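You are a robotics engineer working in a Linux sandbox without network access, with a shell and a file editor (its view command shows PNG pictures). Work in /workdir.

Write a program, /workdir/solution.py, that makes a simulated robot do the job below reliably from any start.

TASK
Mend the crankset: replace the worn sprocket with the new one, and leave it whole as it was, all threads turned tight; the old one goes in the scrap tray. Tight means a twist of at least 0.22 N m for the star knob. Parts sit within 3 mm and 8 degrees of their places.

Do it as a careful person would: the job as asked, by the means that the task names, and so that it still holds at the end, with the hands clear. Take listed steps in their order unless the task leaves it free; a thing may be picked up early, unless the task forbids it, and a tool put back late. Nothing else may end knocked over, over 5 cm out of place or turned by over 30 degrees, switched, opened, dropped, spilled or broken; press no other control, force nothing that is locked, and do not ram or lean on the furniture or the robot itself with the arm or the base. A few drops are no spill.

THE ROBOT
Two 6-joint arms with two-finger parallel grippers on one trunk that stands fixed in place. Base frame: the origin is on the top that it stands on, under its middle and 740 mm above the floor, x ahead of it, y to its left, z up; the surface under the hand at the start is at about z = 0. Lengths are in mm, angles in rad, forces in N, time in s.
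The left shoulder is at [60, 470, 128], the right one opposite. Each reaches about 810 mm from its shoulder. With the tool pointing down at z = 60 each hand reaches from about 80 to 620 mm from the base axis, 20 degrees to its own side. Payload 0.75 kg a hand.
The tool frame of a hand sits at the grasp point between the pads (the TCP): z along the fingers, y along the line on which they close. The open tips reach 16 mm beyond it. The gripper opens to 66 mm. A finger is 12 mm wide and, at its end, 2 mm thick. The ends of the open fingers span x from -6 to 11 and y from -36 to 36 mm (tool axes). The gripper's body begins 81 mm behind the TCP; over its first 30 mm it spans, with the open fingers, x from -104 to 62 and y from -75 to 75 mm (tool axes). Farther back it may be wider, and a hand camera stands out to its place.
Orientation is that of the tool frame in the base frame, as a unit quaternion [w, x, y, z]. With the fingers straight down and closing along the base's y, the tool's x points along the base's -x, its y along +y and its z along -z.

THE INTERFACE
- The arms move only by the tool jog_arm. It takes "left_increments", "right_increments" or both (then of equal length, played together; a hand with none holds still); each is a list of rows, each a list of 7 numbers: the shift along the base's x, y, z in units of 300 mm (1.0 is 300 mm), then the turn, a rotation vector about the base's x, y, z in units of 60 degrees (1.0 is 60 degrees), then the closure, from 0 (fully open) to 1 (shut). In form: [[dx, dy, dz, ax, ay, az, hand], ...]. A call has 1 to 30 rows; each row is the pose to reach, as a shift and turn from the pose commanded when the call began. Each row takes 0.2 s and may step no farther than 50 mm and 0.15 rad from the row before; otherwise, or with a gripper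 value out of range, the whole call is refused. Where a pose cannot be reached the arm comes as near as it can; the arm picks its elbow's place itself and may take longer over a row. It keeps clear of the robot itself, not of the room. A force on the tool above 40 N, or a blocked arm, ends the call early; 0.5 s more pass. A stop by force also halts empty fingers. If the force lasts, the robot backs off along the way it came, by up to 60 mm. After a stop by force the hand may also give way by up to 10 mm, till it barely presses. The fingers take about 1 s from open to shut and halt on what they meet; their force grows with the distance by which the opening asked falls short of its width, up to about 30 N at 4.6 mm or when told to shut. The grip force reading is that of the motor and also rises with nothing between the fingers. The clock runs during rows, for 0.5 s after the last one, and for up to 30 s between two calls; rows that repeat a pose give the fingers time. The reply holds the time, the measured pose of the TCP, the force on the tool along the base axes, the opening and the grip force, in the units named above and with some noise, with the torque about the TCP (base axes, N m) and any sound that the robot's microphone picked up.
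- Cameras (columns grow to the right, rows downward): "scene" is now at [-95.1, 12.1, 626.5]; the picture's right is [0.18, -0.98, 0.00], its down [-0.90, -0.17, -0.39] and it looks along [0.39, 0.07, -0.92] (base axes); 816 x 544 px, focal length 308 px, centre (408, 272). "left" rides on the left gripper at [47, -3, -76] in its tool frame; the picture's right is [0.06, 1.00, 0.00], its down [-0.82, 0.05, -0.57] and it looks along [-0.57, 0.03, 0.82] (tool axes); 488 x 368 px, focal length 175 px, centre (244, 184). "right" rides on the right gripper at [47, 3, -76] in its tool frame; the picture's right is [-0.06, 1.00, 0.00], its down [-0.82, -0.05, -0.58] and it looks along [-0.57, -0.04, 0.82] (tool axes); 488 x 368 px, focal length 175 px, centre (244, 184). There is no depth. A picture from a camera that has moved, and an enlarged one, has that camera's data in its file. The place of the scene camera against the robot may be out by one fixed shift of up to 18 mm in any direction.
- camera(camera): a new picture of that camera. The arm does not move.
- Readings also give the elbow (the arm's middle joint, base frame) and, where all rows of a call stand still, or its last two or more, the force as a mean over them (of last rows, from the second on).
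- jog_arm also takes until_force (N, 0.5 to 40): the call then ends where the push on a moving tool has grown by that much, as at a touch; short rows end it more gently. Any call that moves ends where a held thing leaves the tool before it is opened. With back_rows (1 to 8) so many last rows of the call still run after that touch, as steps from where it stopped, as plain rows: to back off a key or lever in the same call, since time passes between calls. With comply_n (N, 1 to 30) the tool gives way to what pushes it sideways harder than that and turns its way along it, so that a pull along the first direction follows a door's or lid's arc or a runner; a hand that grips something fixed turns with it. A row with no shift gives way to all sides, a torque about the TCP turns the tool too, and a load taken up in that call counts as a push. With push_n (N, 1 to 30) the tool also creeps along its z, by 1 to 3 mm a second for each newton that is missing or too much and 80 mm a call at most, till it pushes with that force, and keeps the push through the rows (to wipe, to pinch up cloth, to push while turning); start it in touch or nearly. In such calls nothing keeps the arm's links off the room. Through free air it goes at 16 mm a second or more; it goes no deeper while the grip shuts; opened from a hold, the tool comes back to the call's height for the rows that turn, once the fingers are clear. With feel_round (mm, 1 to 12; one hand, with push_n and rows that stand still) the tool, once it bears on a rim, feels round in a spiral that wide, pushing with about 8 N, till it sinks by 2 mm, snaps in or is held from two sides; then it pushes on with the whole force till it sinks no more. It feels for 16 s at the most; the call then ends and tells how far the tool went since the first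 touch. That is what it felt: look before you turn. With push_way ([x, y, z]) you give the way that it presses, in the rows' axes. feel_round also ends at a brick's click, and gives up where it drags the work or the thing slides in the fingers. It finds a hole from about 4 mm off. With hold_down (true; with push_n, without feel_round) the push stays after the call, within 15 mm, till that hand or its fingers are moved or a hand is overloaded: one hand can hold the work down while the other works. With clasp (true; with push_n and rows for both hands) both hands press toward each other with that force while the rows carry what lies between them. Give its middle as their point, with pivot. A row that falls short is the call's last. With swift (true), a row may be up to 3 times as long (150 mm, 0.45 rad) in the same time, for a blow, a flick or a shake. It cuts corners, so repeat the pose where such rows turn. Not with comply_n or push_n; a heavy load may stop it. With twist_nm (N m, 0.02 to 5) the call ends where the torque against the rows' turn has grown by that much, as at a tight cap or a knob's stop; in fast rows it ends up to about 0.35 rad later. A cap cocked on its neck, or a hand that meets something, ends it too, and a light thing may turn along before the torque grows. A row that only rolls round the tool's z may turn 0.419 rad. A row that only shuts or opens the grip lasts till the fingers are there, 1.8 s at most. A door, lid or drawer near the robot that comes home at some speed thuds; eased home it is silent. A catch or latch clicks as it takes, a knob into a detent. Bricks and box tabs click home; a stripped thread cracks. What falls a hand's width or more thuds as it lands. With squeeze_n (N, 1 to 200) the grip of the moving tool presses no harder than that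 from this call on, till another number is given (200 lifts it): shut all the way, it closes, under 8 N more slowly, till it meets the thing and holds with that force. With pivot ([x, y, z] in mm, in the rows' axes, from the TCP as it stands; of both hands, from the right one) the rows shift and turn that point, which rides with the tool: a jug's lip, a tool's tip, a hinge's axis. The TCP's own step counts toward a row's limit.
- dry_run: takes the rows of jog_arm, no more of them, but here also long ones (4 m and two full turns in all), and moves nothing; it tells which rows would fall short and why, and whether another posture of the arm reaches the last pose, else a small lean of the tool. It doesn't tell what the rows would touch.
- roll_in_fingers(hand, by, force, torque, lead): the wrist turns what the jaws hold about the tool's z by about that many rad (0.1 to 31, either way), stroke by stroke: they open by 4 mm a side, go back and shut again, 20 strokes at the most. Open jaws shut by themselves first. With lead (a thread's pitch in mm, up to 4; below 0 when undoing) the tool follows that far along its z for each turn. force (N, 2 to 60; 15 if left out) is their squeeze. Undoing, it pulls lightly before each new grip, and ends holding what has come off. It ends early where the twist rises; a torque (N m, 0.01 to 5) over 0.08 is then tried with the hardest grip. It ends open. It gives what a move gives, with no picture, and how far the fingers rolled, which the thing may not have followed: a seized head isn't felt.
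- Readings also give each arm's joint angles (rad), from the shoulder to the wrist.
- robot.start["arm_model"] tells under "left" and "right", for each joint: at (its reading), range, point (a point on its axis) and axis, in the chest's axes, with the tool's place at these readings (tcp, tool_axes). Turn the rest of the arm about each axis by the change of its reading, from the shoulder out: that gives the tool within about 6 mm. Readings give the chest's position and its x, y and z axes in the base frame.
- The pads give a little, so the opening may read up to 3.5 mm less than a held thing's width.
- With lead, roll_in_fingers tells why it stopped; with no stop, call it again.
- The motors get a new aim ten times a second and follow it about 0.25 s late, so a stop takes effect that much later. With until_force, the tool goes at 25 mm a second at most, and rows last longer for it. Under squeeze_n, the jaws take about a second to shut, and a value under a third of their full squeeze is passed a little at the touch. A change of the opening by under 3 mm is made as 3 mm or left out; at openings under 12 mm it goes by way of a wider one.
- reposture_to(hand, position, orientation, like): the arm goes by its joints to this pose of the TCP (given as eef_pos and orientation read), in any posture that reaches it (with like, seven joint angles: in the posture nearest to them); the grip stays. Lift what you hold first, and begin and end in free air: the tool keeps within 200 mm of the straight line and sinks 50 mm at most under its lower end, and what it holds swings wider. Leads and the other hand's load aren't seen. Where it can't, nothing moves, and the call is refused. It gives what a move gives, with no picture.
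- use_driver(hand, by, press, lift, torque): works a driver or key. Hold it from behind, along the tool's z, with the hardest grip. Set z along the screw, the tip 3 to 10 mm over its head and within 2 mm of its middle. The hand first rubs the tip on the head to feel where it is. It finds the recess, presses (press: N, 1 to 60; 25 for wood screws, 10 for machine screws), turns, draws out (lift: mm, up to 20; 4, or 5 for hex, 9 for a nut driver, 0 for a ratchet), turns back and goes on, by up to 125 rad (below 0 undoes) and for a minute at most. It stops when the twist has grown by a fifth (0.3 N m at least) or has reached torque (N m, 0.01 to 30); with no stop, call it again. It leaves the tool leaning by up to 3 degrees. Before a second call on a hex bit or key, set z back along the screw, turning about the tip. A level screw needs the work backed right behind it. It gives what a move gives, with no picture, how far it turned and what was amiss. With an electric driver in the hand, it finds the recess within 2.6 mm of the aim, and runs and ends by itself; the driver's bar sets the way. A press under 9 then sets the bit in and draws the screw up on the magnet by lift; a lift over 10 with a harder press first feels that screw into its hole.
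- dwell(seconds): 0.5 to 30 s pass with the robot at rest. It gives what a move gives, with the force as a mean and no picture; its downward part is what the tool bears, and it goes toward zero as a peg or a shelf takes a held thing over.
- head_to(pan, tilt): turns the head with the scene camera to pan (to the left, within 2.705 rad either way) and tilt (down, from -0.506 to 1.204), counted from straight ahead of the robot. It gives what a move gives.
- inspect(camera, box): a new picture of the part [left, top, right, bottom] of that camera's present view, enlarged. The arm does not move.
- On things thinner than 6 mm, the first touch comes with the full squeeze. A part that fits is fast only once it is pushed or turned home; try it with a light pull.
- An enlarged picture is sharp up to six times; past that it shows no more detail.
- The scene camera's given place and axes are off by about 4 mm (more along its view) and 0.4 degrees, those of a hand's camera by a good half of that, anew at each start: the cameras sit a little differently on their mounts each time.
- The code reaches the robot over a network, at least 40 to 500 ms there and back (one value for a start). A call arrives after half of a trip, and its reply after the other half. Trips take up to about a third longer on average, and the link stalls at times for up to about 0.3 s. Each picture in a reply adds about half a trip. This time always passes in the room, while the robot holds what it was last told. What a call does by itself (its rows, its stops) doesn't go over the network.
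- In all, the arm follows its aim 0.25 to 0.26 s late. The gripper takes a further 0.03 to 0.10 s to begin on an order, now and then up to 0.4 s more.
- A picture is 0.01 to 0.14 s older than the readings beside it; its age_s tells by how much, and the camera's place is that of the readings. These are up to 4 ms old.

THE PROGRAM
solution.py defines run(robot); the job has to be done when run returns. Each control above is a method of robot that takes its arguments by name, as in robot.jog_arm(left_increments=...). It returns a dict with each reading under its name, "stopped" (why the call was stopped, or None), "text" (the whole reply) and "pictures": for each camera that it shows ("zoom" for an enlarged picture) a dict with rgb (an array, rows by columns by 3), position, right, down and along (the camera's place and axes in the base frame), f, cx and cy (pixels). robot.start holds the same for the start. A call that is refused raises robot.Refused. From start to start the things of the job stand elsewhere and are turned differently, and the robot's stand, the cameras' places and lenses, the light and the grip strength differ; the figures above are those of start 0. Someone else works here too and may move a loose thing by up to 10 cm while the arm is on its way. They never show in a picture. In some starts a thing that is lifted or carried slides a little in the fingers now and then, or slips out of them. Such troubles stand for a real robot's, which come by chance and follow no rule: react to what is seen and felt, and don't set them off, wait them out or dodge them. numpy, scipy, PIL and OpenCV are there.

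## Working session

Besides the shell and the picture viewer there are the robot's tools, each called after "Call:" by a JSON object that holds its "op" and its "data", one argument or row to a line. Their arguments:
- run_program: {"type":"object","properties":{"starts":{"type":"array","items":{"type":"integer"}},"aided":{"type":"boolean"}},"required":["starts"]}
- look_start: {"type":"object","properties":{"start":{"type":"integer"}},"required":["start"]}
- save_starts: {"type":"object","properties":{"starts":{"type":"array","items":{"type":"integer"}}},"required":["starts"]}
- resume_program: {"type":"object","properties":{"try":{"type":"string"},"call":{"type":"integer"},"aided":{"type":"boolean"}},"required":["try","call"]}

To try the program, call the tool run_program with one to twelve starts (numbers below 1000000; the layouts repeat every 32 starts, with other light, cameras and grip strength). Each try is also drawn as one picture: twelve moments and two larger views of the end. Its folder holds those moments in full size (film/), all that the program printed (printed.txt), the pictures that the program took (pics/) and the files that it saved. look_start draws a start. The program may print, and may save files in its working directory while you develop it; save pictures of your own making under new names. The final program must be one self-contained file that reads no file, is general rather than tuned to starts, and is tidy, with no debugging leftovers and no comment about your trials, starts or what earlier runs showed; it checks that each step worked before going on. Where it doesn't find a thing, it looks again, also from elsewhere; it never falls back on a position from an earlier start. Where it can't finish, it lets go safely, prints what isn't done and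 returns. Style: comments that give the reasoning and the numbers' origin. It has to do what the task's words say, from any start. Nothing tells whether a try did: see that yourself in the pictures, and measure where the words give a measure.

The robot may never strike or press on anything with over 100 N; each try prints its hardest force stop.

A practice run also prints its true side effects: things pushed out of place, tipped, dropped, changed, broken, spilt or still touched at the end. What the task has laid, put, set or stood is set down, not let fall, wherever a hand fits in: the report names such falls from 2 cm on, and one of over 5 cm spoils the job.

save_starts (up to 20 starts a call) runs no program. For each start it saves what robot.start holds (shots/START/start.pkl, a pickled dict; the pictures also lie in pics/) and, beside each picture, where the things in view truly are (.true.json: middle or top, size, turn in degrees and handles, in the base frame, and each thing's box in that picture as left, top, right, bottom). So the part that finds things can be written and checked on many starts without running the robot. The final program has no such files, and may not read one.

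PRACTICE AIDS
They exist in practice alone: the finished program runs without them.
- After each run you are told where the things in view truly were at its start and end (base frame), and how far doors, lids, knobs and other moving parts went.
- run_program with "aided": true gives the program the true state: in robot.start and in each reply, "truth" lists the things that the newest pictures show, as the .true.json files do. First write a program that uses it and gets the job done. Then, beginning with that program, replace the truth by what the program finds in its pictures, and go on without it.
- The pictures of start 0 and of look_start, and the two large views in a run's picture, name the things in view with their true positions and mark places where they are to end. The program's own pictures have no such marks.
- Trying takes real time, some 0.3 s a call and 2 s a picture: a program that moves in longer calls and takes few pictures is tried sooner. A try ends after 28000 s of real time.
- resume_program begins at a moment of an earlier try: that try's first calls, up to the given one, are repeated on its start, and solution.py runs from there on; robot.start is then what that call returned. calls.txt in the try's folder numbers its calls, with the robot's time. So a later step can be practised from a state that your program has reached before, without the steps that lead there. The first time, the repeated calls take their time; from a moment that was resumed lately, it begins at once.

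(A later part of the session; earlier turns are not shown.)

```bash
cd /workdir; cat src/4_arm.py
```

```text
# --------------------------------------------------------------------------------- arm

JOINTS = [0, 1, 3, 4, 5, 6]     # the model lists seven, of which the third is locked
LAST_JOINT = np.eye(6)[5]
WRIST = 200                     # from the TCP back to the wrist's pitch axis, by the arm model
ROLL_LIMIT = 2.85               # of the last joint, 0.2 rad short of its stop
# How far each joint's aim must lead before its friction gives way; refined while working.
FRICTION = np.array([2.5, 13.5, 9.0, 3.5, 6.0, 2.0]) / 1000
# Likely sizes of an arm's errors: six joint offsets, the camera's seat against the fingers
# (once measured on them), its turn in the mount, and the sag of shoulder and elbow.
ERROR_SIZES = np.r_[0.015, 0.01, 0.01, 0.03, 0.02, 0.06, 0.4, 0.2, 0.5, [0.004] * 3, 0.01, 0.01]


class Lost(Exception):
    """The part is no longer in the fingers."""


class Arm:
    """One arm with its gripper and camera.

    Paths are planned in joint angles, where friction can be allowed for, and are sent as
    the tool poses of these angles. `q` is the reading and `aim` what was last commanded.
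    """

    def __init__(self, robot, side):
        self.robot, self.side = robot, side
        model, chest = robot.start["arm_model"][side], np.array(robot.start["chest position"])
        axes = np.array(model["axis"])[JOINTS]
        # The arms are mirror images. Here the last joint of both counts anticlockwise from above.
        self.senses = np.r_[np.ones(5), np.sign(axes[5, 2])]
        self.axes = self.senses[:, None] * axes / norm(axes, axis=1, keepdims=True)
        self.points = np.array(model["point"])[JOINTS] + chest
        self.shoulder = self.points[1]
        self.q_model = self.senses * np.array(model["at"])[JOINTS]
        self.tool = pose(model["tcp"] + chest, nearest_rotation(np.transpose(model["tool_axes"])))
        self.wide = View(robot.start["pictures"][side])
        self.mount = inv(self.tool) @ self.wide.pose
        self.rest = downward([self.shoulder[0] + 235, self.shoulder[1], 315], 0)
        self.errors = np.zeros(len(ERROR_SIZES))
        self.camera_seat = np.zeros(3)      # as measured on the fingers
        self.trim = np.eye(4)               # what remains of the error at the shaft
        self.calibrated = self.aim_known = False
        self.read(robot.start)
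        self.aim = self.q.copy()
        self.closure = 0.0
        # Each joint rests with aim - q within sag +- friction. These two are tracked per joint.
        self.band = np.column_stack([np.zeros(6), FRICTION])
        self.band_doubt = np.array([np.diag([w, 0.4 * w]) ** 2 for w in FRICTION])
        self.part = self.in_hand = None     # what it holds, and that part's pose in the tool frame

    # ------------------------------------------------------------------ kinematics

    def forward(self, q):
        """The tool's nominal pose at these angles, and its Jacobian."""
        T, columns = np.eye(4), []
        for R, axis, point in zip(rotation(self.axes * (q - self.q_model)[:, None]), self.axes, self.points):
            columns.append((T[:3, :3] @ axis, apply(T, point)))
            T = T @ pose(point - R @ point, R)
        T = T @ self.tool
        axes, points = np.array(columns).transpose(1, 0, 2)
        return T, np.hstack([np.cross(axes, T[:3, 3] - points), axes]).T

    def inverse(self, goal, q):
        for _ in range(30):
            T, J = self.forward(q)
            miss = np.r_[goal[:3, 3] - T[:3, 3], rotvec(goal[:3, :3] @ T[:3, :3].T)]
            step = np.linalg.lstsq(J, miss, rcond=None)[0]
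            q = q + step / max(1, abs(step).max() / 0.3)
            if abs(step).max() < 1e-4:
                break
        return q

    def offsets(self, q, errors):
        stretch = (norm((self.forward(q)[0][:3, 3] - self.shoulder)[:2]) - 280) / 300
        return errors[:6] + stretch * np.r_[0, errors[12:14], 0, 0, 0]

    def hand(self, q=None):
        """Where the fingers truly are, as far as is known."""
        q = self.q if q is None else q
        return self.trim @ self.forward(q + self.offsets(q, self.errors))[0]

    def camera(self, q, errors):
        tool = self.forward(q + self.offsets(q, errors))[0]
        return self.trim @ tool @ pose(errors[6:9]) @ self.mount @ pose(axes=rotation(errors[9:12]))

    def joints_for(self, H, near):
        q = self.inverse(inv(self.trim) @ H, near + self.errors[:6])
        return q - self.offsets(q - self.errors[:6], self.errors)

    def sideways(self, q, xy, point=(0, 0, 0)):
        """Change q so that a point of the hand comes over xy, by the base and wrist joints alone.

        These two follow steps of a tenth of a millimetre; shoulder and elbow stick and jump.
        """
        q = q.copy()
        q[[0, 4]] += np.linalg.solve(self.forward(q)[1][:2, [0, 4]], xy - apply(self.hand(q), point)[:2])
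        return q

    def polar(self, H):
        """A hand pose as bearing and distance from the shoulder, height, roll and lean."""
        x, y = H[:2, 3] - self.shoulder[:2]
        bearing, yaw = np.arctan2(y, x), yaw_of(H)
        lean = rotvec(H @ downward((0, 0, 0), yaw).T)
        return np.r_[bearing, np.hypot(x, y), H[2, 3], wrap(yaw - bearing), lean]

    def path(self, A, B, step):
        """Poses from A to B round the shoulder, which never cross the last joint's stop."""
        a, b = self.polar(A), self.polar(B)
        d = b - a
        rows = max(norm([d[0] * max(a[1], b[1]), d[1], d[2]]) / step,
                   abs(d[0] + d[3]) / 0.12, norm(d[4:]) / 0.04, 1)
        poses = []
        for bearing, distance, z, roll, *lean in np.linspace(a, b, int(np.ceil(rows)) + 1)[1:]:
            xy = self.shoulder[:2] + distance * np.array([np.cos(bearing), np.sin(bearing)])
            poses.append(pose([*xy, z], rotation(lean)) @ downward((0, 0, 0), bearing + roll))
        return poses

    def ceiling(self, xy):
        """The greatest height of the TCP over xy with the hand pointing down. By the arm model
        the wrist gets 606 mm from the shoulder; 14 mm less keeps the elbow bent."""
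        distance = norm(np.asarray(xy)[..., :2] - self.shoulder[:2], axis=-1)
        return self.shoulder[2] - WRIST + np.sqrt(np.maximum(592 ** 2 - distance ** 2, 0))

    def over(self, H, z):
        """The upright hand over H at height z, or as near that as it gets."""
        return downward([*H[:2, 3], min(z, self.ceiling(H[:2, 3]))], yaw_of(H))

    def reaches(self, xy, yaw=None, z=100, spare=0.0):
        """A quick test for many upright poses at once, with `spare` rad of roll left over."""
        x, y = np.moveaxis(np.asarray(xy)[..., :2] - self.shoulder[:2], -1, 0)
        within = (np.hypot(x, y) > 105) & (self.ceiling(xy) > z)
        return within if yaw is None else within & (abs(wrap(yaw - np.arctan2(y, x))) < ROLL_LIMIT - spare)

    def can_take(self, H):
        """The full test of a pose: the wrist well away from its stops and from stretching out,
        and the robot's own word that it stays clear of its body on the way down to it."""
        bearing, _, _, roll, *_ = self.polar(H)
        above = self.joints_for(self.over(H, 220), np.r_[bearing * self.axes[0, 2], 0, 1.8, 0, 1.4, roll])
        q = self.joints_for(raised(H, -5), above)
        if not (abs(q[3]) < 1.15 and 0.4 < q[4] < 2.05 and max(abs(q[5]), abs(roll)) < ROLL_LIMIT):
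            return False
        rows = self.rows([*np.linspace(self.aim, above, 9), *np.linspace(above, q, 3)])
        falling_short = self.robot.dry_run(**rows)["text"].split("(")[0]    # as in "row 3, 4 (why)"
        return not any(row in falling_short for row in ("10", "11", "12"))

    def shape(self, gap=None, H=downward(0, 0)):
        """The hand at H, with its load, as upright cylinders (x, y, radius, bottom)."""
        g = (max(self.gap, 66 * (1 - self.closure)) if gap is None else gap) / 2
        finger = [(0, g + 3, 8, 16), (0, g + 8, 13, 2), (-5, g + 14, 20, -18), (-5, g + 30, 26, -40)]
        body = [(0, 0, 40, -55), (45, 0, 22, -62), (-45, 0, 28, -78), (-80, 0, 28, -78)]
        body += [(0, 0, 40, z) for z in (-110, -165, -220)]
        discs = [(H, disc) for disc in body + [(x, s * y, r, z) for x, y, r, z in finger for s in (1, -1)]]
        if self.part:
            discs += [(H @ self.in_hand, disc) for disc in self.part.body[:, :4]]
        cylinders = []
        for T, (x, y, r, z) in discs:
            x, y, z = apply(T, (x, y, z))
            cylinders.append((x, y, r, z - r * np.sin(tilt_of(T))))
        return cylinders

    # --------------------------------------------------------------------- sensing

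    def read(self, reply):
        def reading(name):
            return np.array(reply[f"{self.side}_{name}"])
        # The tool's pose is given more finely than the joint angles, which only seed the solution.
        axes = Rotation.from_quat(np.roll(reading("orientation"), -1)).as_matrix()
        seed = self.senses * reading("joint angles")[JOINTS]
        self.q = self.inverse(pose(reading("eef_pos"), axes), seed)
        self.twist = float(reading("wrist_torque")[2])
        self.gap = float(reading("finger_gap"))
        self.force = reading("wrist_force")  #DEV

    def look(self, points=None, past_load=False):
        """A picture of the hand's camera, enlarged to these points. The fingers are left out,
        and with `past_load` also what they hold."""
        self.wide.pose = self.camera(self.q, self.errors)
        box = None if points is None else self.wide.box_round(points)
        if box is None or box[2] - box[0] > 0.9 * self.wide.size[0]:
            view = View(self.robot.camera(camera=self.side)["pictures"][self.side])
        else:
            view = View(self.robot.inspect(camera=self.side, box=box)["pictures"]["zoom"])
        self.q = self.inverse(view.pose @ inv(self.mount), self.q)
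        view.pose = self.camera(self.q, self.errors)
        g = self.gap / 2 - 0.7
        finger = np.array([(7, g, 17), (7, g + 6.5, 17), (17, g + 28, -33), (17, 90, -40),
                           (-28, 90, -50), (-29, g + 7, -50), (-3.5, g, 17)])
        for side in (1, -1):
            view.cover(apply(self.hand(), finger * [1, side, 1]), convex=False)
        if past_load and self.part:
            view.hide(self.part, self.held())
        dev_look(self, view)  #DEV
        return view

    def held(self):
        """The pose of the part in the fingers."""
        return self.hand() @ self.in_hand

    def placing(self, spot):
        """The hand's pose that puts its part on a spot. With a round part the hand takes the spot's turn."""
        hand = inv(self.in_hand)
        return spot @ pose(yaw=-yaw_of(hand) * self.part.round) @ hand

    def holds_well(self):
        """The pads cover about 15 mm of a part; after a slide of half that it wants a new grip."""
        return norm(apply(self.in_hand, self.part.grip)) < 8 and np.pi - tilt_of(self.in_hand) < 0.2

    # ---------------------------------------------------------------------- moving

    def rows(self, aims):
        """These joint aims as the argument of a move."""
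        start, turn, rows = self.forward(self.aim)[0], np.zeros(3), []
        for T, _ in map(self.forward, aims):
            before, turn = turn, rotvec(T[:3, :3] @ start[:3, :3].T)
            if norm(turn - before) > np.pi:     # past half a turn it has to go on the same way
                turn *= 1 - 2 * np.pi / norm(turn)
            rows.append([*(T - start)[:3, 3] / 300, *turn * 3 / np.pi, self.closure])
        return {f"{self.side}_increments": np.array(rows).tolist()}

    def send(self, aims):
        """Play these joint aims, with rows put in where a step is too long. Tell if all were played."""
        rows, last = [], self.aim
        for aim in aims:
            step = inv(self.forward(last)[0]) @ self.forward(aim)[0]
            most = 0.4 if np.array_equal(aim[:5], last[:5]) else 0.14
            count = 1 + int(max(norm(step[:3, 3]) / 45, norm(rotvec(step)) / most))
            rows += list(np.linspace(last, aim, count + 1)[1:])
            last = aim
        for call in np.array_split(rows, (len(rows) + 29) // 30):
            reply = self.robot.jog_arm(**self.rows(call))
            self.read(reply)
            self.aim = call[-1]
            # Even a push of 40 N leaves the joints within 0.06 rad of their aims.
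            cut_short = reply["stopped"] or "out of reach" in reply["text"] or \
                abs(self.aim - self.q)[:5].max() > 0.12
            if cut_short:
                note("STOPPED", reply["stopped"], [l for l in reply["text"].splitlines() if "out of" in l], self.hand()[:3, 3], (self.aim - self.q) * 1e3)  #DEV
                self.aim, self.aim_known = self.q.copy(), False
            if self.part and (self.gap < self.part.width - 7 or "left the tool" in reply["text"]):
                raise Lost
            if cut_short:
                return False
        return True

    def follow(self, path, free=True, eagerness=8):
        """Move through these joint angles, each joint's aim leading by its friction."""
        sag, friction = self.band.T
        start = last = self.q
        lead, aims = np.clip(self.aim - self.q - sag, -friction, friction), []
        for q in path:
            lead = np.clip(lead + eagerness * (q - last), -friction, friction)
            aims.append(q + sag + lead)
            last = q
        done = self.send(aims + aims[-1:] * 2)
        if done and free:
            self.learn_band(np.sign(lead) * (abs(lead) >= friction) * (abs(self.q - start) > 0.002))
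        return done

    def learn_band(self, directions):
        """A joint that has slid through free air rests at the edge of its band: a Kalman update."""
        for j, way in enumerate(directions):
            lead, (sag, friction), doubt = self.aim[j] - self.q[j], self.band[j], self.band_doubt[j]
            doubt += np.diag([0.08 * FRICTION[j], 0.03 * FRICTION[j]]) ** 2
            if abs(lead - sag) > friction:
                way = np.sign(lead - sag)
            if way:
                row = np.array([1, way])
                gain = doubt @ row / (row @ doubt @ row + (0.1 * FRICTION[j] + 0.0003) ** 2)
                self.band[j] += gain * np.clip(lead - row @ self.band[j], -FRICTION[j], FRICTION[j])
                self.band[j, 1] = np.clip(self.band[j, 1], 0.2 * FRICTION[j], 2.5 * FRICTION[j])
                doubt -= np.outer(gain, row @ doubt)

    def move(self, *corners, step=25, free=True):
        """Go through these hand poses, at `step` mm a row."""
        here, q, path = self.hand(), self.q, []
        for corner in corners:
            path += path[-1:]               # a pause, or the lagging arm would cut the corner
            for H in self.path(here, corner, step):
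                q = self.joints_for(H, q)
                path.append(q)
            here = corner
        return self.follow(path, free)

    def rise(self, by, step=10):
        H = self.hand()
        self.move(at_height(H, self.over(H, H[2, 3] + by)[2, 3]), step=step, free=False)

    def reach(self, H, within=0.8, step=10, free=True):
        """Go to H and correct until the TCP, or the held part's hole, is `within` mm sideways."""
        point = self.in_hand[:3, 3] if self.part else (0, 0, 0)
        goal = apply(H, point)[:2]
        if norm((H - self.hand())[:3, 3]) > 3 or norm(rotvec(inv(H) @ self.hand())) > 0.02:
            if not self.move(H, step=step, free=free):
                return
        for attempt in range(6):
            change = self.joints_for(H, self.q) - self.q
            # The sticky joints are left alone when nearly right, and more so with each attempt.
            change[abs(change) < (1 + 0.5 * attempt) * np.array([0, 3, 3, 4, 0, 4]) / 1000] = 0
            if norm(apply(self.hand(), point)[:2] - goal) < within and not change[[1, 2, 3, 5]].any():
                break
            change = self.sideways(self.q + change, goal, point) - self.q
            if not self.follow([self.q + change * (abs(change) > 0.0004)], free, eagerness=100):
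                break
        note("    reach", attempt, dev_err(self.hand(), H), self.force.round())  #DEV

    def lower(self, H, push=2.5):
        """Sink toward H, never aiming more than `push` mm (about 3 N each) below the hand.
        Tell whether it got there; if not, the hand stays pressing on what stopped it."""
        while True:
            z = self.hand()[2, 3]
            if z < H[2, 3] + 1.5:
                return True
            step = min(push, z - H[2, 3] + 0.5)
            self.move(at_height(H, z - step), step=3, free=False)
            note("    lower", round(step, 1), dev_err(self.hand(), H), self.force.round())  #DEV
            if z - self.hand()[2, 3] < 0.3 * step:
                return False

    def roll(self, angle, rate=0.3):
        """Turn the last joint alone, anticlockwise seen from above, at `rate` rad a row."""
        turns = np.linspace(0, angle, int(np.ceil(abs(angle) / rate)) + 1)[1:]
        return self.send([self.aim + t * LAST_JOINT for t in [*turns, angle]])

    def open(self, gap):
        self.part, self.closure = None, max(0.0, 1 - gap / 66)
        self.send([self.aim])

    def shut(self):
        self.closure = 1.0
        self.send([self.aim] * 2)

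    # ----------------------------------------------------------------- calibration

    def find_aim(self):
        """Find the commanded pose, which rows count from but no reading tells. Needs free air.

        A fading shake leaves every joint in the middle of its friction band. Of the lean that
        then remains, the part that turns with the hand is an error of `aim`; the rest is sag.
        """
        swing = np.array([8, 25, 18, 12, 16, 8]) / 1000
        middle = np.clip(self.q[5], 1 - ROLL_LIMIT, ROLL_LIMIT - 1)
        system, leans = [], []
        for roll in (middle - 1, middle + 1):
            self.roll(roll - self.aim[5])
            self.send([self.aim + swing * (-1) ** k * (1 - k / 13) for k in range(14) for _ in range(2)])
            commanded = self.forward(self.aim)[0][:3, :3]
            system.append(np.hstack([commanded[:2, :2], np.eye(2)]))
            leans += list(rotvec(self.forward(self.q)[0][:3, :3] @ commanded.T)[:2])
        error = np.r_[np.linalg.solve(np.vstack(system), leans)[:2], 0]
        self.aim = self.inverse(self.forward(self.aim)[0] @ pose(axes=rotation(error)), self.aim)
        self.band[:, 0] = self.aim - self.q
        self.aim_known = True
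        note("aim", error * 1e3, self.band.T * 1e3)  #DEV

    def seat_camera(self):
        """Measure the camera's place against the fingertips that it sees."""
        tips = finger_outline(self.gap)
        view = self.look(apply(self.hand(), np.vstack([1.2 * tips[:, :3] + [x, 0, 0] for x in (-10, 10)])))
        view.pose, view.open[3:-3, 3:-3] = self.mount, 1
        T = search(view, lambda eye: tips, [np.eye(4)], 6)
        T, quality = refine([view], lambda eye: tips, T, [5, 5, 5, 0.001, 0.001, 0.001], widest=6)
        note("seat", -T[:3, 3], quality)  #DEV
        if quality > 0.5:
            self.errors[6:9] = self.camera_seat = -T[:3, 3]

    def calibrate(self, sightings, guess, size):
        """Fit the arm's errors to sightings (quality, q, pose in the camera's frame) of a thing
        of about that size which lies level on the bench. Give its pose and the misfit left."""
        expected = np.r_[np.zeros(6), self.camera_seat, np.zeros(9)]
        sizes = np.r_[ERROR_SIZES, 15, 15, 1, 1.8 / size]
        middle = pose([0, 0, 0.65 * size])

        def thing(x):
            return pose(x[14:17]) @ guess @ pose(yaw=x[17])

        def misses(x):
            rows = []
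            for _, q, seen in sightings:    # their own scatter is 0.25 mm
                miss = inv(thing(x) @ middle) @ self.camera(q, x) @ seen @ middle
                rows += [miss[:3, 3] / 0.25, size * rotvec(miss) / 0.25]
            return np.concatenate(rows + [(x - expected) / sizes])
        x = least_squares(misses, np.r_[self.errors, np.zeros(4)], x_scale=sizes, loss="soft_l1", f_scale=2).x
        self.errors = x[:14]
        note("calib", np.degrees(x[:6]), x[6:9], thing(x)[:3, 3], np.degrees(yaw_of(thing(x))).round(1), "rms", round(norm(misses(x)[:-18]) / np.sqrt(6 * len(sightings) + 1), 2))  #DEV
        return thing(x), 0.25 * norm(misses(x)[:-18]) / np.sqrt(max(6 * len(sightings), 1))


class Room:
    """The heights of all that stands on the bench, to keep the hands clear of it."""

    def __init__(self, cylinders, card):
        heights = np.where(card, 270.0, 0.0)
        heights[-1] = 700                   # a wall may stand just beyond the map's far edge
        for x, y, r, top in sorted(cylinders, key=lambda c: c[3]):
            row, column = cell_of((x, y))
            cv2.circle(heights, (int(column), int(row)), int(round(r / CELL)), round(top), -1)
        self.levels = np.unique(heights)[:-1]
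        self.heights = heights  #DEV
        self.distances = np.array([distance_to(heights > level) for level in self.levels])

    def clearance(self, shape, xy=0, yaw=0, z=0):
        """Least sideways gap between a hand's cylinders and all that comes within 6 mm under them."""
        ahead = np.stack([np.cos(yaw), np.sin(yaw)], -1)
        least = np.inf
        for x, y, r, bottom in shape:
            level = np.searchsorted(self.levels, np.clip(z + bottom - 6, 0, 600), side="right") - 1
            centre = xy + x * ahead + y * ahead[..., ::-1] * [-1, 1]
            least = np.minimum(least, self.distances[(level, *cell_of(centre))] - r)
        return least
```

```bash
cd /workdir; cat src/1_geometry.py src/2_shapes.py
```

```text
"""Replace the worn sprocket of a crankset and put the old one in the scrap tray.

The arm on the crankset's side unscrews the star knob, lays knob, crank, spacer and worn
sprocket on bare spots of the bench, builds the stack up again with the new sprocket and
tightens the knob. The other arm takes the worn sprocket over from the bench between them.

The square holes have only 0.3 mm of play a side, far less than the arms' error. So each
arm is first calibrated with its own camera, every part is located by fitting its outline
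to the pictures, and the last fraction of a millimetre is found by feel.

Units are mm, rad, N and N m. Poses are 4 x 4 matrices, in the base frame unless said
otherwise. Sizes of parts and fingers were measured in enlarged pictures.
"""
from collections import namedtuple
from itertools import product

import cv2
import numpy as np
from numpy.linalg import inv, norm
from scipy.optimize import least_squares
from scipy.spatial.transform import Rotation


class GiveUp(Exception):
    """A step failed in spite of its retries."""


# ---------------------------------------------------------------------------- geometry

def rotation(vector):
    return Rotation.from_rotvec(vector).as_matrix()


def rotvec(matrix):
    return Rotation.from_matrix(matrix[:3, :3]).as_rotvec()


def pose(place=(0, 0, 0), axes=None, yaw=0.0):
    T = np.eye(4)
    T[:3, :3] = rotation([0, 0, yaw]) if axes is None else axes
    T[:3, 3] = place
    return T


def downward(place, yaw):
    """Pose of a hand with the fingers straight down; its camera looks toward `yaw`."""
    return pose(place, yaw=yaw) @ np.diag([-1.0, 1, -1, 1])


def leaning(angle):
    """A turn that tips what is upright toward +x."""
    return pose(axes=rotation([0, angle, 0]))


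def raised(T, by):
    return pose([0, 0, by]) @ T


def at_height(T, z):
    return raised(T, z - T[2, 3])


def level(T, z=0):
    """The pose T laid flat at height z."""
    return pose([*T[:2, 3], z], yaw=yaw_of(T))


def apply(T, points):
    return np.asarray(points, float) @ T[:3, :3].T + T[:3, 3]


def yaw_of(T):
    """Turn about the vertical. It is read off the y axis, which `downward` leaves alone."""
    return np.arctan2(-T[0, 1], T[1, 1])


def tilt_of(T):
    return np.arccos(np.clip(T[2, 2], -1, 1))


def apart(A, B):
    """Horizontal distance between two poses."""
    return norm(A[:2, 3] - B[:2, 3])


def wrap(angle, period=2 * np.pi):
    return (angle + period / 2) % period - period / 2


def nearest_rotation(matrix):
    """Axes are given rounded, so they have to be made orthonormal again."""
    u, _, v = np.linalg.svd(matrix)
    return u @ v


# ------------------------------------------------------------------------------ shapes
# An outline is an array of edge points, one row (x, y, z, tangent) each, in the frame of
# its thing and as seen from the point `eye`. A part's frame has its origin under the
# middle of its hole. The stand's frame lies on the bench under the shaft, x along the crank.

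DISC = 53.0         # top of the mounted sprocket's disc over the bench
SHOULDER = 104.0    # top of the square shaft
STUD_TOP = 115.0    # top of the M8 stud on it
PITCH = 1.25        # of an M8 thread
HOLE = 6.3          # half the width of the parts' square holes
TRAY_FLOOR = 4.0


def ring(radius, z, n, centre=(0, 0)):
    a = (np.arange(n) + 0.5) * 2 * np.pi / n
    return np.column_stack([centre[0] + radius * np.cos(a), centre[1] + radius * np.sin(a),
                            np.full(n, z), -np.sin(a), np.cos(a), np.zeros(n)])


def around(T, radius, height):
    """Points on both rims of an upright cylinder that stands at the pose T."""
    return apply(T, np.vstack([ring(radius, z, 16)[:, :3] for z in (0, height)]))


def line(a, b, n, margin=0.08):
    a, b = np.array(a, float), np.array(b, float)
    t = np.linspace(margin, 1 - margin, n)[:, None]
    return np.hstack([a + t * (b - a), np.tile((b - a) / norm(b - a), (n, 1))])


def rectangle(half_x, half_y, z, n, margin=0.15):
    c = [(half_x, -half_y, z), (half_x, half_y, z), (-half_x, half_y, z), (-half_x, -half_y, z)]
    return np.vstack([line(c[i - 1], c[i], n, margin) for i in range(4)])


def polar_curve(radius, angles):
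    def points(a):
        return np.column_stack([radius(a) * np.cos(a), radius(a) * np.sin(a), 0 * a])
    tangents = points(angles + 1e-4) - points(angles - 1e-4)
    return np.hstack([points(angles), tangents / norm(tangents, axis=1, keepdims=True)])


def wall_edge(eye, plan, profile):
    """Silhouette of a wall with an anticlockwise ground plan and a profile of (inset, z)."""
    outward = np.column_stack([plan[:, 4], -plan[:, 3]])
    inset, z = np.array(profile, float).T
    offset = ((plan[:, :2] - eye[:2]) * outward).sum(1)
    k = ((offset[:, None] - inset) / (eye[2] - z)).argmax(1)
    return np.column_stack([plan[:, :2] - outward * inset[k, None], z[k], plan[:, 3:]])


def turned(profile, centre=(0, 0)):
    """Corner points of a turned body with a profile of (radius, z)."""
    return np.vstack([ring(r, z, 72, centre)[:, :3] for r, z in profile])


def silhouette(eye, solids, n):
    """The joint outline of convex solids, given by their corners, with up to n points on each."""
    basis = np.linalg.svd(solids[0].mean(0, keepdims=True) - eye)[2]

    def flat(points):
        rays = (points - eye) @ basis.T
        return np.float32(1000 * rays[:, 1:] / rays[:, :1])
    hulls = [points[cv2.convexHull(flat(points), returnPoints=False).ravel()] for points in solids]
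    edges = []
    for hull in hulls:
        loop = np.vstack([hull, hull[:1]])
        length = np.r_[0, np.cumsum(norm(np.diff(flat(loop), axis=0), axis=1))]
        places = (np.arange(n) / n + [[-0.005], [0], [0.005]]) % 1 * length[-1]
        behind, points, ahead = np.dstack([np.interp(places, length, c) for c in loop.T])
        others = [flat(other) for other in hulls if other is not hull]
        seen = [all(cv2.pointPolygonTest(other, p, False) < 0 for other in others)
                for p in flat(points).tolist()]
        edges.append(np.hstack([points, (ahead - behind) / norm(ahead - behind, axis=1)[:, None]])[seen])
    return np.vstack(edges)


def unhidden(eye, edges, cylinders):
    """The edge points that none of the upright cylinders (x, y, r, bottom, top) covers."""
    rays = eye - edges[:, :3]
    slope = rays[:, :2] / rays[:, 2:]
    seen = np.ones(len(edges), bool)
    for x, y, r, bottom, top in cylinders:
        low, high = np.maximum(bottom - edges[:, 2], 0.2), top - edges[:, 2]
        offset = edges[:, :2] - [x, y]
        rise = np.clip(-(offset * slope).sum(1) / ((slope ** 2).sum(1) + 1e-9), low, high)
        seen &= (high <= low) | (norm(offset + slope * rise[:, None], axis=1) > r)
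    return edges[seen]


def square_hole(eye, height):
    """The hole's upper rim and as much of the lower one as shows through it."""
    lower = rectangle(HOLE, HOLE, 0, 8)
    at_top = lower[:, :2] + height / eye[2] * (eye[:2] - lower[:, :2])
    return np.vstack([rectangle(HOLE, HOLE, height, 10), lower[(abs(at_top) < HOLE - 0.4).all(1)]])


STAR = polar_curve(lambda a: 20.1 + 1.76 * np.cos(6 * a), np.arange(-7, 83) * np.pi / 45)
STAR_PROFILE = [(3.1, 10.9), (0, 13.8), (0, 24.9), (3.9, 28)]
# Each two opposite lobes of the knob make one convex solid.
LOBES = [np.vstack([STAR.reshape(2, 3, 15, 6)[:, k, :, :3].reshape(-1, 3) * (1 - inset / 20) + [0, 0, z]
                    for inset, z in STAR_PROFILE]) for k in range(3)]
STEM = turned([(10.3, 0), (11, 0.7), (11, 14)])
SPACER = turned([(12.2, 0), (13.05, 0.9), (13.05, 17.1), (12.2, 18)])
BOSS = turned([(13.2, 0), (13.8, 0.6), (13.8, 15.4), (13.2, 16)])
BAR = np.array([(x, y, z) for x in (5, 108.5) for y in (-8.6, 8.6) for z in (4.4, 13)])
HANDLE = turned([(10.7, 18.6), (11.9, 49.2), (11, 63.9), (9.6, 66)], (99.2, 0))


def knob_outline(eye):
    return wall_edge(eye, STAR, STAR_PROFILE)


def spacer_outline(eye):
    face = ring(12.2, 18, 48)
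    return np.vstack([square_hole(eye, 18), silhouette(eye, [SPACER], 56), face[face[:, :2] @ eye[:2] > 0]])


def crank_outline(eye):
    bar = np.vstack([line((18, -8.6, 0), (80, -8.6, 0), 16), line((80, 8.6, 0), (18, 8.6, 0), 16)])
    return np.vstack([square_hole(eye, 16), wall_edge(eye, bar, [(0, 4.4), (0, 13)]),
                      silhouette(eye, [BOSS], 48), silhouette(eye, [HANDLE], 60)])


def sprocket_outline(eye):
    """What both sprockets share: the hub and four round holes in the 3 mm disc."""
    holes = np.vstack([ring(7.55, 0, 20, (x, y)) for x in (-22.1, 22.1) for y in (-22.1, 22.1)])
    holes = wall_edge(eye, holes * [1, 1, 1, -1, -1, 1], [(0, 0), (0, 3)])
    return np.vstack([unhidden(eye, holes, [(0, 0, 17, 0, 21)]),
                      rectangle(HOLE, HOLE, 21, 10), ring(15.7, 20.6, 24)])


def new_sprocket_outline(eye):
    def radius(angle):
        from_tip = abs(wrap(angle * 12 / np.pi, 1))     # in pitches; there are 24 teeth
        return np.interp(from_tip, [0, 0.04, 0.29, 0.5], [52.5, 52.5, 46.4, 45.4])
    on_teeth = (np.arange(24)[:, None] + [-0.24, -0.15, 0.15, 0.24, 0.5]).ravel() * np.pi / 12
    return np.vstack([sprocket_outline(eye),
                      wall_edge(eye, polar_curve(radius, on_teeth), [(0, 0), (0, 3)])])


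def tray_outline(eye):
    return rectangle(75, 80, 32, 40, 0.05)      # from above its floor, that is just the rim


def finger_outline(gap):
    """The fingertips' edges in the tool frame."""
    g = gap / 2
    corners = np.array([(10.1, g + 13.2, -4), (6, g + 4.7, 16), (6, g, 16), (-3.1, g, 16),
                        (-10.8, g + 2.2, -4)])
    return np.vstack([line(c[i], c[i + 1], 15)
                      for c in (corners, corners * [1, -1, 1]) for i in (0, 2, 3)])


# A way to grip: the hand's pose about the grip point, and how much clearance in mm it is
# worth to avoid it. With `then`, it only serves to lay the part down again in that posture.
Hold = namedtuple("Hold", "hand cost then")


class Posture:
    """How a part looks and is held when it stands upright."""

    def __init__(self, outline, body, period, colour, grip=(0, 0, 0), width=0):
        self.outline = outline
        self.body = np.array(body, float)   # upright cylinders (x, y, r, bottom, top)
        self.period = period                # the turn after which it looks the same
        self.colour = colour                # its colour patch: name, radius, place on the part
        self.grip = np.array(grip, float)   # where the TCP goes
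        self.width = width                  # between the fingers
        self.round = period < np.pi         # whether they may close on it from any side
        self.frame = np.eye(4)              # the part's own frame in that of the posture
        # A leaning or reversed hand still gets at a part that lies close to the robot.
        self.holds = []
        for yaw in np.arange(0, 24, 1 if self.round else 12) * np.pi / 12:
            for lean in (0, 0.3, -0.3):
                hand, askew = pose(yaw=yaw) @ leaning(lean) @ downward(0, 0), abs(wrap(yaw, period))
                odd = lean or askew > 2
                self.holds.append(Hold(hand, 25 + 20 * abs(lean), self) if odd else Hold(hand, 4 * askew, None))


class Fallen(Posture):
    """The same for a part that has fallen over, in a level frame on the bench under its point
    `middle`: it is turned by `spin` about its own axis, then tipped toward +x."""

    def __init__(self, upright, solids, middle, width, tilt, spin=0.0, righted=None):
        frame = leaning(tilt) @ pose(yaw=spin) @ inv(pose(middle))
        frame = raised(frame, -apply(frame, np.vstack(solids))[:, 2].min())
        solids, body = [apply(frame, points) for points in solids], []
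        for x, y, r, bottom, top in upright.body:
            points = around(frame @ pose([x, y, bottom]), r, top - bottom)
            centre = points.mean(0)[:2]
            body.append((*centre, norm(points[:, :2] - centre, axis=1).max(), 0, points[:, 2].max()))
        colour, radius, patch = upright.colour
        # The knob on its head shows the same six lobes as upright; its bore tells the two apart.
        copies, bore = (6, [ring(4.3, 28, 50)]) if tilt > 3 else (1, [])
        super().__init__(lambda eye: np.vstack([silhouette(eye, solids, 60), *bore]), body,
                         2 * np.pi / copies, (colour, radius, apply(frame, patch)), apply(frame, middle), width)
        self.round, self.frame = False, frame
        # The hand takes it leaning one way and sets it down leaning the other. Its body stays
        # 15 mm off the bench at 40 degrees toward its long side and 50 toward the camera.
        righted = righted or upright
        turn, back = tilt - tilt_of(righted.frame), (0, 0, max(20 - self.grip[2], 0))
        self.holds = [Hold(pose(yaw=k * self.period) @ leaning(share * turn) @ downward(back, yaw), cost, then)
                      for k in range(copies) for yaw, share, cost, then in
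                      ((0, 4 / 9, 0, righted), (np.pi, 5 / 9, 3, righted), (0, 0, 14, self), (np.pi, 0, 14, self))]


class Part:
    """A loose thing and where it is now. It has the attributes of its present posture."""

    def __init__(self, name, seat, *postures):
        self.name = name
        self.seat = seat                    # height of its underside on the shaft
        self.postures = postures            # in the order in which they are tried on a picture
        self.posture = self.upright = next(p for p in postures if not isinstance(p, Fallen))
        self.pose = None
        self.spot = None                    # a free place for it on the bench
        self.place = "bench"                # or "shaft", "hand", "tray"

    def __getattr__(self, name):
        return getattr(self.posture, name)

    def fills(self, gap):
        """Whether shut fingers with this opening hold the part; their pads give by about 1 mm."""
        return abs(gap + 1 - self.width) < 4

    def turns(self, T, sweep=2 * np.pi):
        """The pose T turned in steps over the sweep, as far as that makes it look different."""
        step = 1.6 / max(norm(self.body[:, :2], axis=1) / 2 + self.body[:, 2])     # 1.6 mm at its rim
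        n = round(min(sweep, self.period) / step / 2)
        return [T @ pose(yaw=k * step) for k in range(-n, n + 1)]

    def surroundings(self, T, margin):
        """Points round the part at the pose T, to frame it in a picture."""
        return np.vstack([around(T @ pose([x, y, bottom]), r + margin, top - bottom)
                          for x, y, r, bottom, top in self.body])


def make_parts():
    """Knob, crank, spacer, worn and new sprocket, tray.

    The fingertips reach 16 mm beyond the TCP, so these grips leave them 2 to 5 mm over the
    bench or the sprocket's disc. The crank is held by its bar, near its centre of mass.
    """
    knob = Posture(knob_outline, [(0, 0, 22, 13, 28), (0, 0, 11, 0, 13)], np.pi / 3,
                   ("red", 19, (0, 0, 22)), (0, 0, 21), 41)
    bar = [(x, 0, 11, 3, 14) for x in range(20, 95, 10)]
    crank = Posture(crank_outline, [(0, 0, 14, 0, 16), (100, 0, 12, 3, 66), *bar], 2 * np.pi,
                    ("yellow", 11, (100, 0, 45)), (50, 0, 19), 18)
    spacer = Posture(spacer_outline, [(0, 0, 13, 0, 18)], np.pi / 2,
                     ("yellow", 12, (0, 0, 12)), (0, 0, 19), 26)
    worn, new = [Posture(outline, [(0, 0, 52, 0, 3), (0, 0, 16, 0, 21)], np.pi / 2,
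                         (colour, 46, (0, 0, 3)), (0, 0, 22), 32)
                 for outline, colour in ((sprocket_outline, "rust"), (new_sprocket_outline, "steel"))]
    walls = [(x, y, 6, 0, 32) for x, y in rectangle(72, 77, 0, 16, 0)[:, :2]]
    # A knob that has fallen lies on its rim, on rim and stem (1 rad), or on its head.
    by_lobes = knob, [STEM, *LOBES], (0, 0, 20), 41
    on_side = [Fallen(*by_lobes, tilt, k * np.pi / 12) for tilt in (np.pi / 2, 1) for k in range(4)]
    by_handle = crank, [BOSS, BAR, HANDLE], (99.2, 0, 42), 23, 1.54
    return (Part("star knob", 105, Fallen(*by_lobes, np.pi, righted=on_side[0]), knob, *on_side),
            Part("crank", 89, crank, Fallen(*by_handle, np.pi / 2), Fallen(*by_handle, -np.pi / 2)),
            Part("spacer", 71, spacer, Fallen(spacer, [SPACER], (0, 0, 11), 26, np.pi / 2)),
            Part("worn sprocket", 50, worn), Part("new sprocket", 50, new),
            Part("scrap tray", 0, Posture(tray_outline, walls, np.pi, ("red", 74, (0, 0, 16)))))


def outline_on_shaft(part, z):
    """A part's outline at height z on the shaft, without what the shaft hides."""
    shaft = [(0, 0, 6.2, 0, SHOULDER - z), (0, 0, 4.2, 0, STUD_TOP - z)]
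    return lambda eye: unhidden(eye, part.outline(eye), shaft)


def stand_outline(stack):
    """Outline of the stand with these parts on its shaft: its plate and the sprocket's holes."""
    bearing = [(0, 0, 30, 8, 36), (0, 34, 14, 8, 22), (0, -34, 14, 8, 22), (0, 0, 9, 8, STUD_TOP)]
    covers = bearing + [c + [0, 0, 1, p.seat, p.seat] for p in stack for c in p.body]
    edges = [rectangle(50, 70, 8, 40, 0.02)]
    if stack:
        edges += [ring(7.3, DISC, 14, (x, y)) for x in (-22, 22) for y in (-22, 22)]
    return lambda eye: unhidden(eye, np.vstack(edges), covers)
```

```bash
cd /workdir; cat src/3_vision.py; cat dev/build.sh
```

```text
# ------------------------------------------------------------------------------ vision

class View:
    """A picture with its camera."""

    def __init__(self, picture):
        self.focal = picture["f"]
        self.centre = np.array([picture["cx"], picture["cy"]]) - 0.5
        axes = np.column_stack([picture["right"], picture["down"], picture["along"]])
        self.pose = pose(picture["position"], nearest_rotation(axes))
        # The square root evens out the grain between dark and bright areas.
        self.image = cv2.GaussianBlur(np.sqrt(np.float32(picture["rgb"]) + 4), (0, 0), 1.0)
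        self.size = np.array(self.image.shape[1::-1])
        self.open = np.pad(np.ones(self.size[::-1] - 6, np.uint8), 3)

    def pixels(self, points):
        local = (points - self.pose[:3, 3]) @ self.pose[:3, :3]
        return self.centre + self.focal * local[..., :2] / np.maximum(local[..., 2:], 1)

    def colours(self, pixels):
        return cv2.remap(self.image, np.float32(pixels), None, cv2.INTER_LINEAR,
                         borderMode=cv2.BORDER_REPLICATE)

    def shows(self, pixels):
        index = np.clip(np.round(pixels), 0, self.size - 1).astype(int)
        return self.open[index[..., 1], index[..., 0]] > 0

    def cover(self, points, convex=True):
        """Leave out what lies behind these points, such as a finger."""
        corners = np.int32(np.round(self.pixels(points)))
        cv2.fillPoly(self.open, [cv2.convexHull(corners) if convex else corners], 0)

    def hide(self, part, T):
        for x, y, r, bottom, top in part.body:
            self.cover(around(T @ pose([x, y, bottom]), r + 1.5, top - bottom))

    def keep_red(self):
        """Leave only the edges between red and grey, whose ratios of red to green are 1.7 and 1."""
        self.image = np.dstack([15 * np.clip(self.image[..., 0] / self.image[..., 1], 1.1, 1.3)] * 3)

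    def project(self, outline, T):
        """The outline's visible points, with their pixels and normals in the picture."""
        edges = outline(apply(inv(T), self.pose[:3, 3]))
        edges = edges[self.shows(self.pixels(apply(T, edges[:, :3])))]
        pixels = self.pixels(apply(T, edges[:, :3]))
        along = self.pixels(apply(T, edges[:, :3] + 0.1 * edges[:, 3:])) - pixels
        along /= norm(along, axis=1, keepdims=True) + 1e-12
        return edges[:, :3], pixels, along[:, ::-1] * [1, -1]

    def box_round(self, points, most=4.0):
        """The box, in the picture's own proportions, to enlarge for these points."""
        pixels = np.clip(self.pixels(points), 0, self.size)
        low, high = pixels.min(0), pixels.max(0)
        size = np.round(self.size * np.clip(((high - low) / self.size).max(), 1 / most, 1))
        corner = np.round(np.clip((low + high - size) / 2, 0, self.size - size))
        return [int(c) for c in np.r_[corner, corner + size]]

    def nearest_edges(self, pixels, normals, reach):
        """For each point the best edge within `reach` pixels along its normal, and its contrast."""
        steps = np.arange(-reach - 1, reach + 1.01, 0.5)
        across = pixels[:, None] + steps[:, None] * normals[:, None]
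        along = normals[:, None, ::-1] * [-1, 1]
        profile = sum(self.colours(across + k * along) for k in (-1.5, 0, 1.5)) / 3
        slope = norm(profile[:, 2:] - profile[:, :-2], axis=2)
        before, here, after, steps = slope[:, :-2], slope[:, 1:-1], slope[:, 2:], steps[2:-2]
        peak = (here >= before) & (here >= after) & (here > 0.12)   # weaker ones are grain
        best = np.arange(len(pixels)), (peak * np.sqrt(here) * np.exp(-(steps / reach) ** 2)).argmax(1)
        between = 0.25 * (after - before) / np.maximum(2 * here - before - after, 1e-6)
        shift = (steps + peak * between)[best]
        return pixels + shift[:, None] * normals, (peak * here)[best]


def search(view, outline, guesses, reach):
    """Slide each guessed pose up to `reach` mm across the picture; give the best match."""
    camera = view.pose[:3, 3]
    depth = max((guesses[0][:3, 3] - camera) @ view.pose[:3, 2], 30)
    span = int(min(reach * view.focal / depth, 100)) + 2
    gx, gy = cv2.Sobel(view.image, -1, 1, 0) / 8, cv2.Sobel(view.image, -1, 0, 1) / 8
    strength = []                           # of the edges in each of eight directions
    for a in np.arange(8) * np.pi / 8:
        c, s = np.float32(np.cos(a)), np.float32(np.sin(a))
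        edge = np.clip(norm(gx * c + gy * s, axis=2) - 0.7 * norm(gy * c - gx * s, axis=2), 0, 0.5)
        edge = cv2.GaussianBlur(cv2.dilate(edge, np.ones((3, 3))), (0, 0), 1.5)
        strength.append(np.pad(edge * view.open, span))
    best_score, best = 0, guesses[0]
    for guess in guesses:
        for scale in (1, 0.95, 1.05):
            T = pose((scale - 1) * (guess[:3, 3] - camera)) @ guess
            points, pixels, normals = view.project(outline, T)
            directions = np.round(np.arctan2(normals[:, 1], normals[:, 0]) * 8 / np.pi) % 8
            score = np.zeros((2 * span + 1, 2 * span + 1), np.float32)
            for (x, y), k in zip(np.round(pixels).astype(int), directions.astype(int)):
                score += strength[k][y:y + 2 * span + 1, x:x + 2 * span + 1]
            _, top, _, where = cv2.minMaxLoc(score)
            if top > best_score:
                depth = (apply(T, points).mean(0) - camera) @ view.pose[:3, 2]
                shift = (np.array(where) - span) * depth / view.focal
                best_score, best = top, pose(view.pose[:3, :2] @ shift) @ T
    return best


def refine(views, outline, T, doubt, expected=None, pivot=(0, 0, 0), widest=8):
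    """Fit the pose T to the edges in the views; give it with the share of points that match.

    `doubt` says how far the shifts along and turns about the thing's own axes, at its point
    `pivot`, are likely to differ from `expected`. That settles what a picture leaves open.
    Edges are first sought `widest` pixels off, then ever nearer.
    """
    expected = T if expected is None else expected
    stiffness = np.diag(1 / np.square(doubt))
    to_pivot = pose(pivot)
    for reach in [r for r in (24, 16, 12, 10, 8, 6, 4, 3, 2, 2) if r <= widest]:
        matches = []
        for view in views:
            points, pixels, normals = view.project(outline, T)
            if len(points):
                matches.append((view, points, normals, *view.nearest_edges(pixels, normals, reach)))
        if sum(len(m[1]) for m in matches) < 20:
            return T, 0.0
        contrast = np.concatenate([m[4] for m in matches])
        levers = np.vstack([m[1] for m in matches]) - pivot

        def misses(trial):
            return np.concatenate([((found - view.pixels(apply(trial, points))) * normals).sum(1)
                                   for view, points, normals, found, _ in matches])
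        for _ in range(4):
            miss = misses(T)
            J = np.column_stack([(miss - misses(T @ pose(0.01 * e))) / 0.01 for e in np.eye(3)])
            J = np.hstack([J, np.cross(levers, J)])
            weight = np.minimum(contrast / 0.4, 1) / (1 + (miss / (0.3 * reach)) ** 2) ** 2
            weight /= (0.5 * reach) ** 2
            back = inv(T @ to_pivot) @ expected @ to_pivot
            step = np.linalg.solve(J.T @ (J * weight[:, None]) + stiffness,
                                   J.T @ (weight * miss) + stiffness @ np.r_[back[:3, 3], rotvec(back)])
            T = T @ to_pivot @ pose(step[:3], rotation(step[3:])) @ inv(to_pivot)
    dev_fit(matches, T, (contrast > 0) & (abs(misses(T)) < 1))  #DEV
    return T, np.mean((contrast > 0) & (abs(misses(T)) < 1))


def fit_propped(view, sprocket, near):
    """Fit a sprocket that has one edge up on something; on the tray's rim it leans by 0.35 rad."""
    fits = []
    for tilt, way in product((0.15, 0.33), np.arange(8) * np.pi / 4):
        guess = level(near, 52 * np.sin(tilt)) @ pose(yaw=way) @ leaning(tilt)
        T = search(view, sprocket.outline, sprocket.turns(guess), 20)
        fits.append(refine([view], sprocket.outline, T, [20, 20, 4, 0.1, 0.1, 0.1], at_height(T, guess[2, 3])))
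    return max(fits, key=lambda fit: fit[1])


# Maps of the bench have a cell every 3 mm and cover all that the arms reach from above.
CELL = 3.0
GRID = np.stack(np.meshgrid(np.arange(-330, 570, CELL), np.arange(-660, 660, CELL), indexing="ij"), -1)


def cell_of(xy):
    index = np.round((np.asarray(xy)[..., :2] - GRID[0, 0]) / CELL).astype(int)
    index = np.clip(index, 0, np.array(GRID.shape[:2]) - 1)
    return index[..., 0], index[..., 1]


def disc(radius):
    n = int(radius / CELL)
    return np.uint8(np.hypot(*np.mgrid[-n:n + 1, -n:n + 1]) * CELL <= radius)


def distance_to(mask):
    return CELL * cv2.distanceTransform(np.uint8(~mask), cv2.DIST_L2, 5)


class TopView:
    """A picture redrawn from above for things at height z, in colours relative to the bench.

    Ratios to the bench's own colour cancel the light and the camera's colour cast.
    """

    def __init__(self, view, z, blur=0.5):
        points = np.dstack([GRID, np.full(GRID.shape[:2], z)])
        pixels = view.pixels(points)
        self.seen = view.shows(pixels) & (apply(inv(view.pose), points)[..., 2] > 20)
        r, g, b = cv2.split(np.log(cv2.GaussianBlur(view.colours(pixels), (0, 0), blur) ** 2 + 4))
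        # The strip between the two arms' feet is bench for certain.
        strip = self.seen & (abs(GRID[..., 0] - 70) < 120) & (abs(GRID[..., 1]) < 360)
        bench = strip if strip.sum() > 500 else self.seen
        self.light, self.redness, self.yellowness = [c - np.median(c[bench]) for c in (g, r - g, g - b)]

    def likeness(self, colour):
        """From 0 to 1, how well each cell has that colour."""
        saturation = np.hypot(self.redness, self.yellowness)
        if colour == "steel":
            return self.seen * (saturation < 0.25) * np.clip(self.light + 0.1, 0, 1)
        # Hues lie at 4 to 14 degrees for knob and tray, 30 for rust, 60 to 78 for handle and brass.
        low, high, least = {"red": (-15, 19, 0.55), "rust": (19, 45, 0.3), "yellow": (48, 95, 0.4)}[colour]
        hue = np.degrees(np.arctan2(self.yellowness, self.redness))
        return np.float32(self.seen & (hue > low) & (hue < high) & (saturation > least))

    def patches(self, colour, radius, allowed=True):
        """Up to four places (x, y) of round patches of that colour and size, the likeliest first."""
        inner, gap, outer = disc(radius), disc(1.2 * radius + 6), disc(1.2 * radius + 18)
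        band = outer - np.pad(gap, (len(outer) - len(gap)) // 2)

        def mean(values, area):
            return cv2.filter2D(np.float32(values), -1, np.float32(area / area.sum()))
        likeness = self.likeness(colour)
        ground = self.bare() + (colour != "red") * self.likeness("red")     # the bench or the tray
        score = allowed * (mean(likeness, inner) - mean(likeness, band)) * mean(ground, band) ** 2
        found = []
        while len(found) < 4 and score.max() > 0.02:
            found.append(GRID.reshape(-1, 2)[score.argmax()])
            score[norm(GRID - found[-1], axis=2) < 1.5 * radius + 12] = 0
        return found

    def red_rectangle(self, sides):
        """The pose of a red area with about these sides, the shorter along its x; or None."""
        red = cv2.morphologyEx(np.uint8(self.likeness("red")), cv2.MORPH_CLOSE, disc(9))
        for contour in cv2.findContours(red, cv2.RETR_EXTERNAL, cv2.CHAIN_APPROX_NONE)[0]:
            middle, size, angle = cv2.minAreaRect(np.float32(GRID[contour[:, 0, 1], contour[:, 0, 0]]))
            if (abs(np.sort(size) - sides) < 25).all():
                return pose([*middle, 0], yaw=np.radians(angle + 90 * (size[0] > size[1])))
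        return None

    def bare(self):
        """Where the empty bench shows. The floor beyond its edge is yellower by about 0.1."""
        alike = (abs(self.redness) < 0.1) & (abs(self.yellowness) < 0.055) & (abs(self.light) < 0.5)
        return cv2.morphologyEx(np.uint8(alike & self.seen), cv2.MORPH_CLOSE, disc(7)) > 0

    def white_sheets(self, known):
        """White areas that stand out from their ground: the instruction card, a tall tent."""
        white = np.uint8(self.seen & (self.light > 0.5) & ~known)
        white = cv2.morphologyEx(white, cv2.MORPH_CLOSE, disc(15))
        sheets = np.zeros(white.shape, bool)
        for contour in cv2.findContours(white, cv2.RETR_EXTERNAL, cv2.CHAIN_APPROX_SIMPLE)[0]:
            inside = cv2.fillPoly(np.zeros_like(white), [cv2.convexHull(contour)], 1) > 0
            around = (abs(distance_to(inside) - 12) < 6) & self.seen
            if inside.sum() * CELL ** 2 > 600 and around.any() and \
                    np.percentile(self.light[inside], 75) - np.median(self.light[around]) > 0.5:
                sheets |= inside
        return sheets


cd /workdir
if [ "$1" = final ]; then cat src/[1-5]_*.py | grep -v '#DEV' > solution.py; else cat src/[1-5]_*.py dev/wrap.py $1 > solution.py; fi
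python3 -c "import ast;ast.parse(open('/workdir/solution.py').read())"; wc -l solution.py
```

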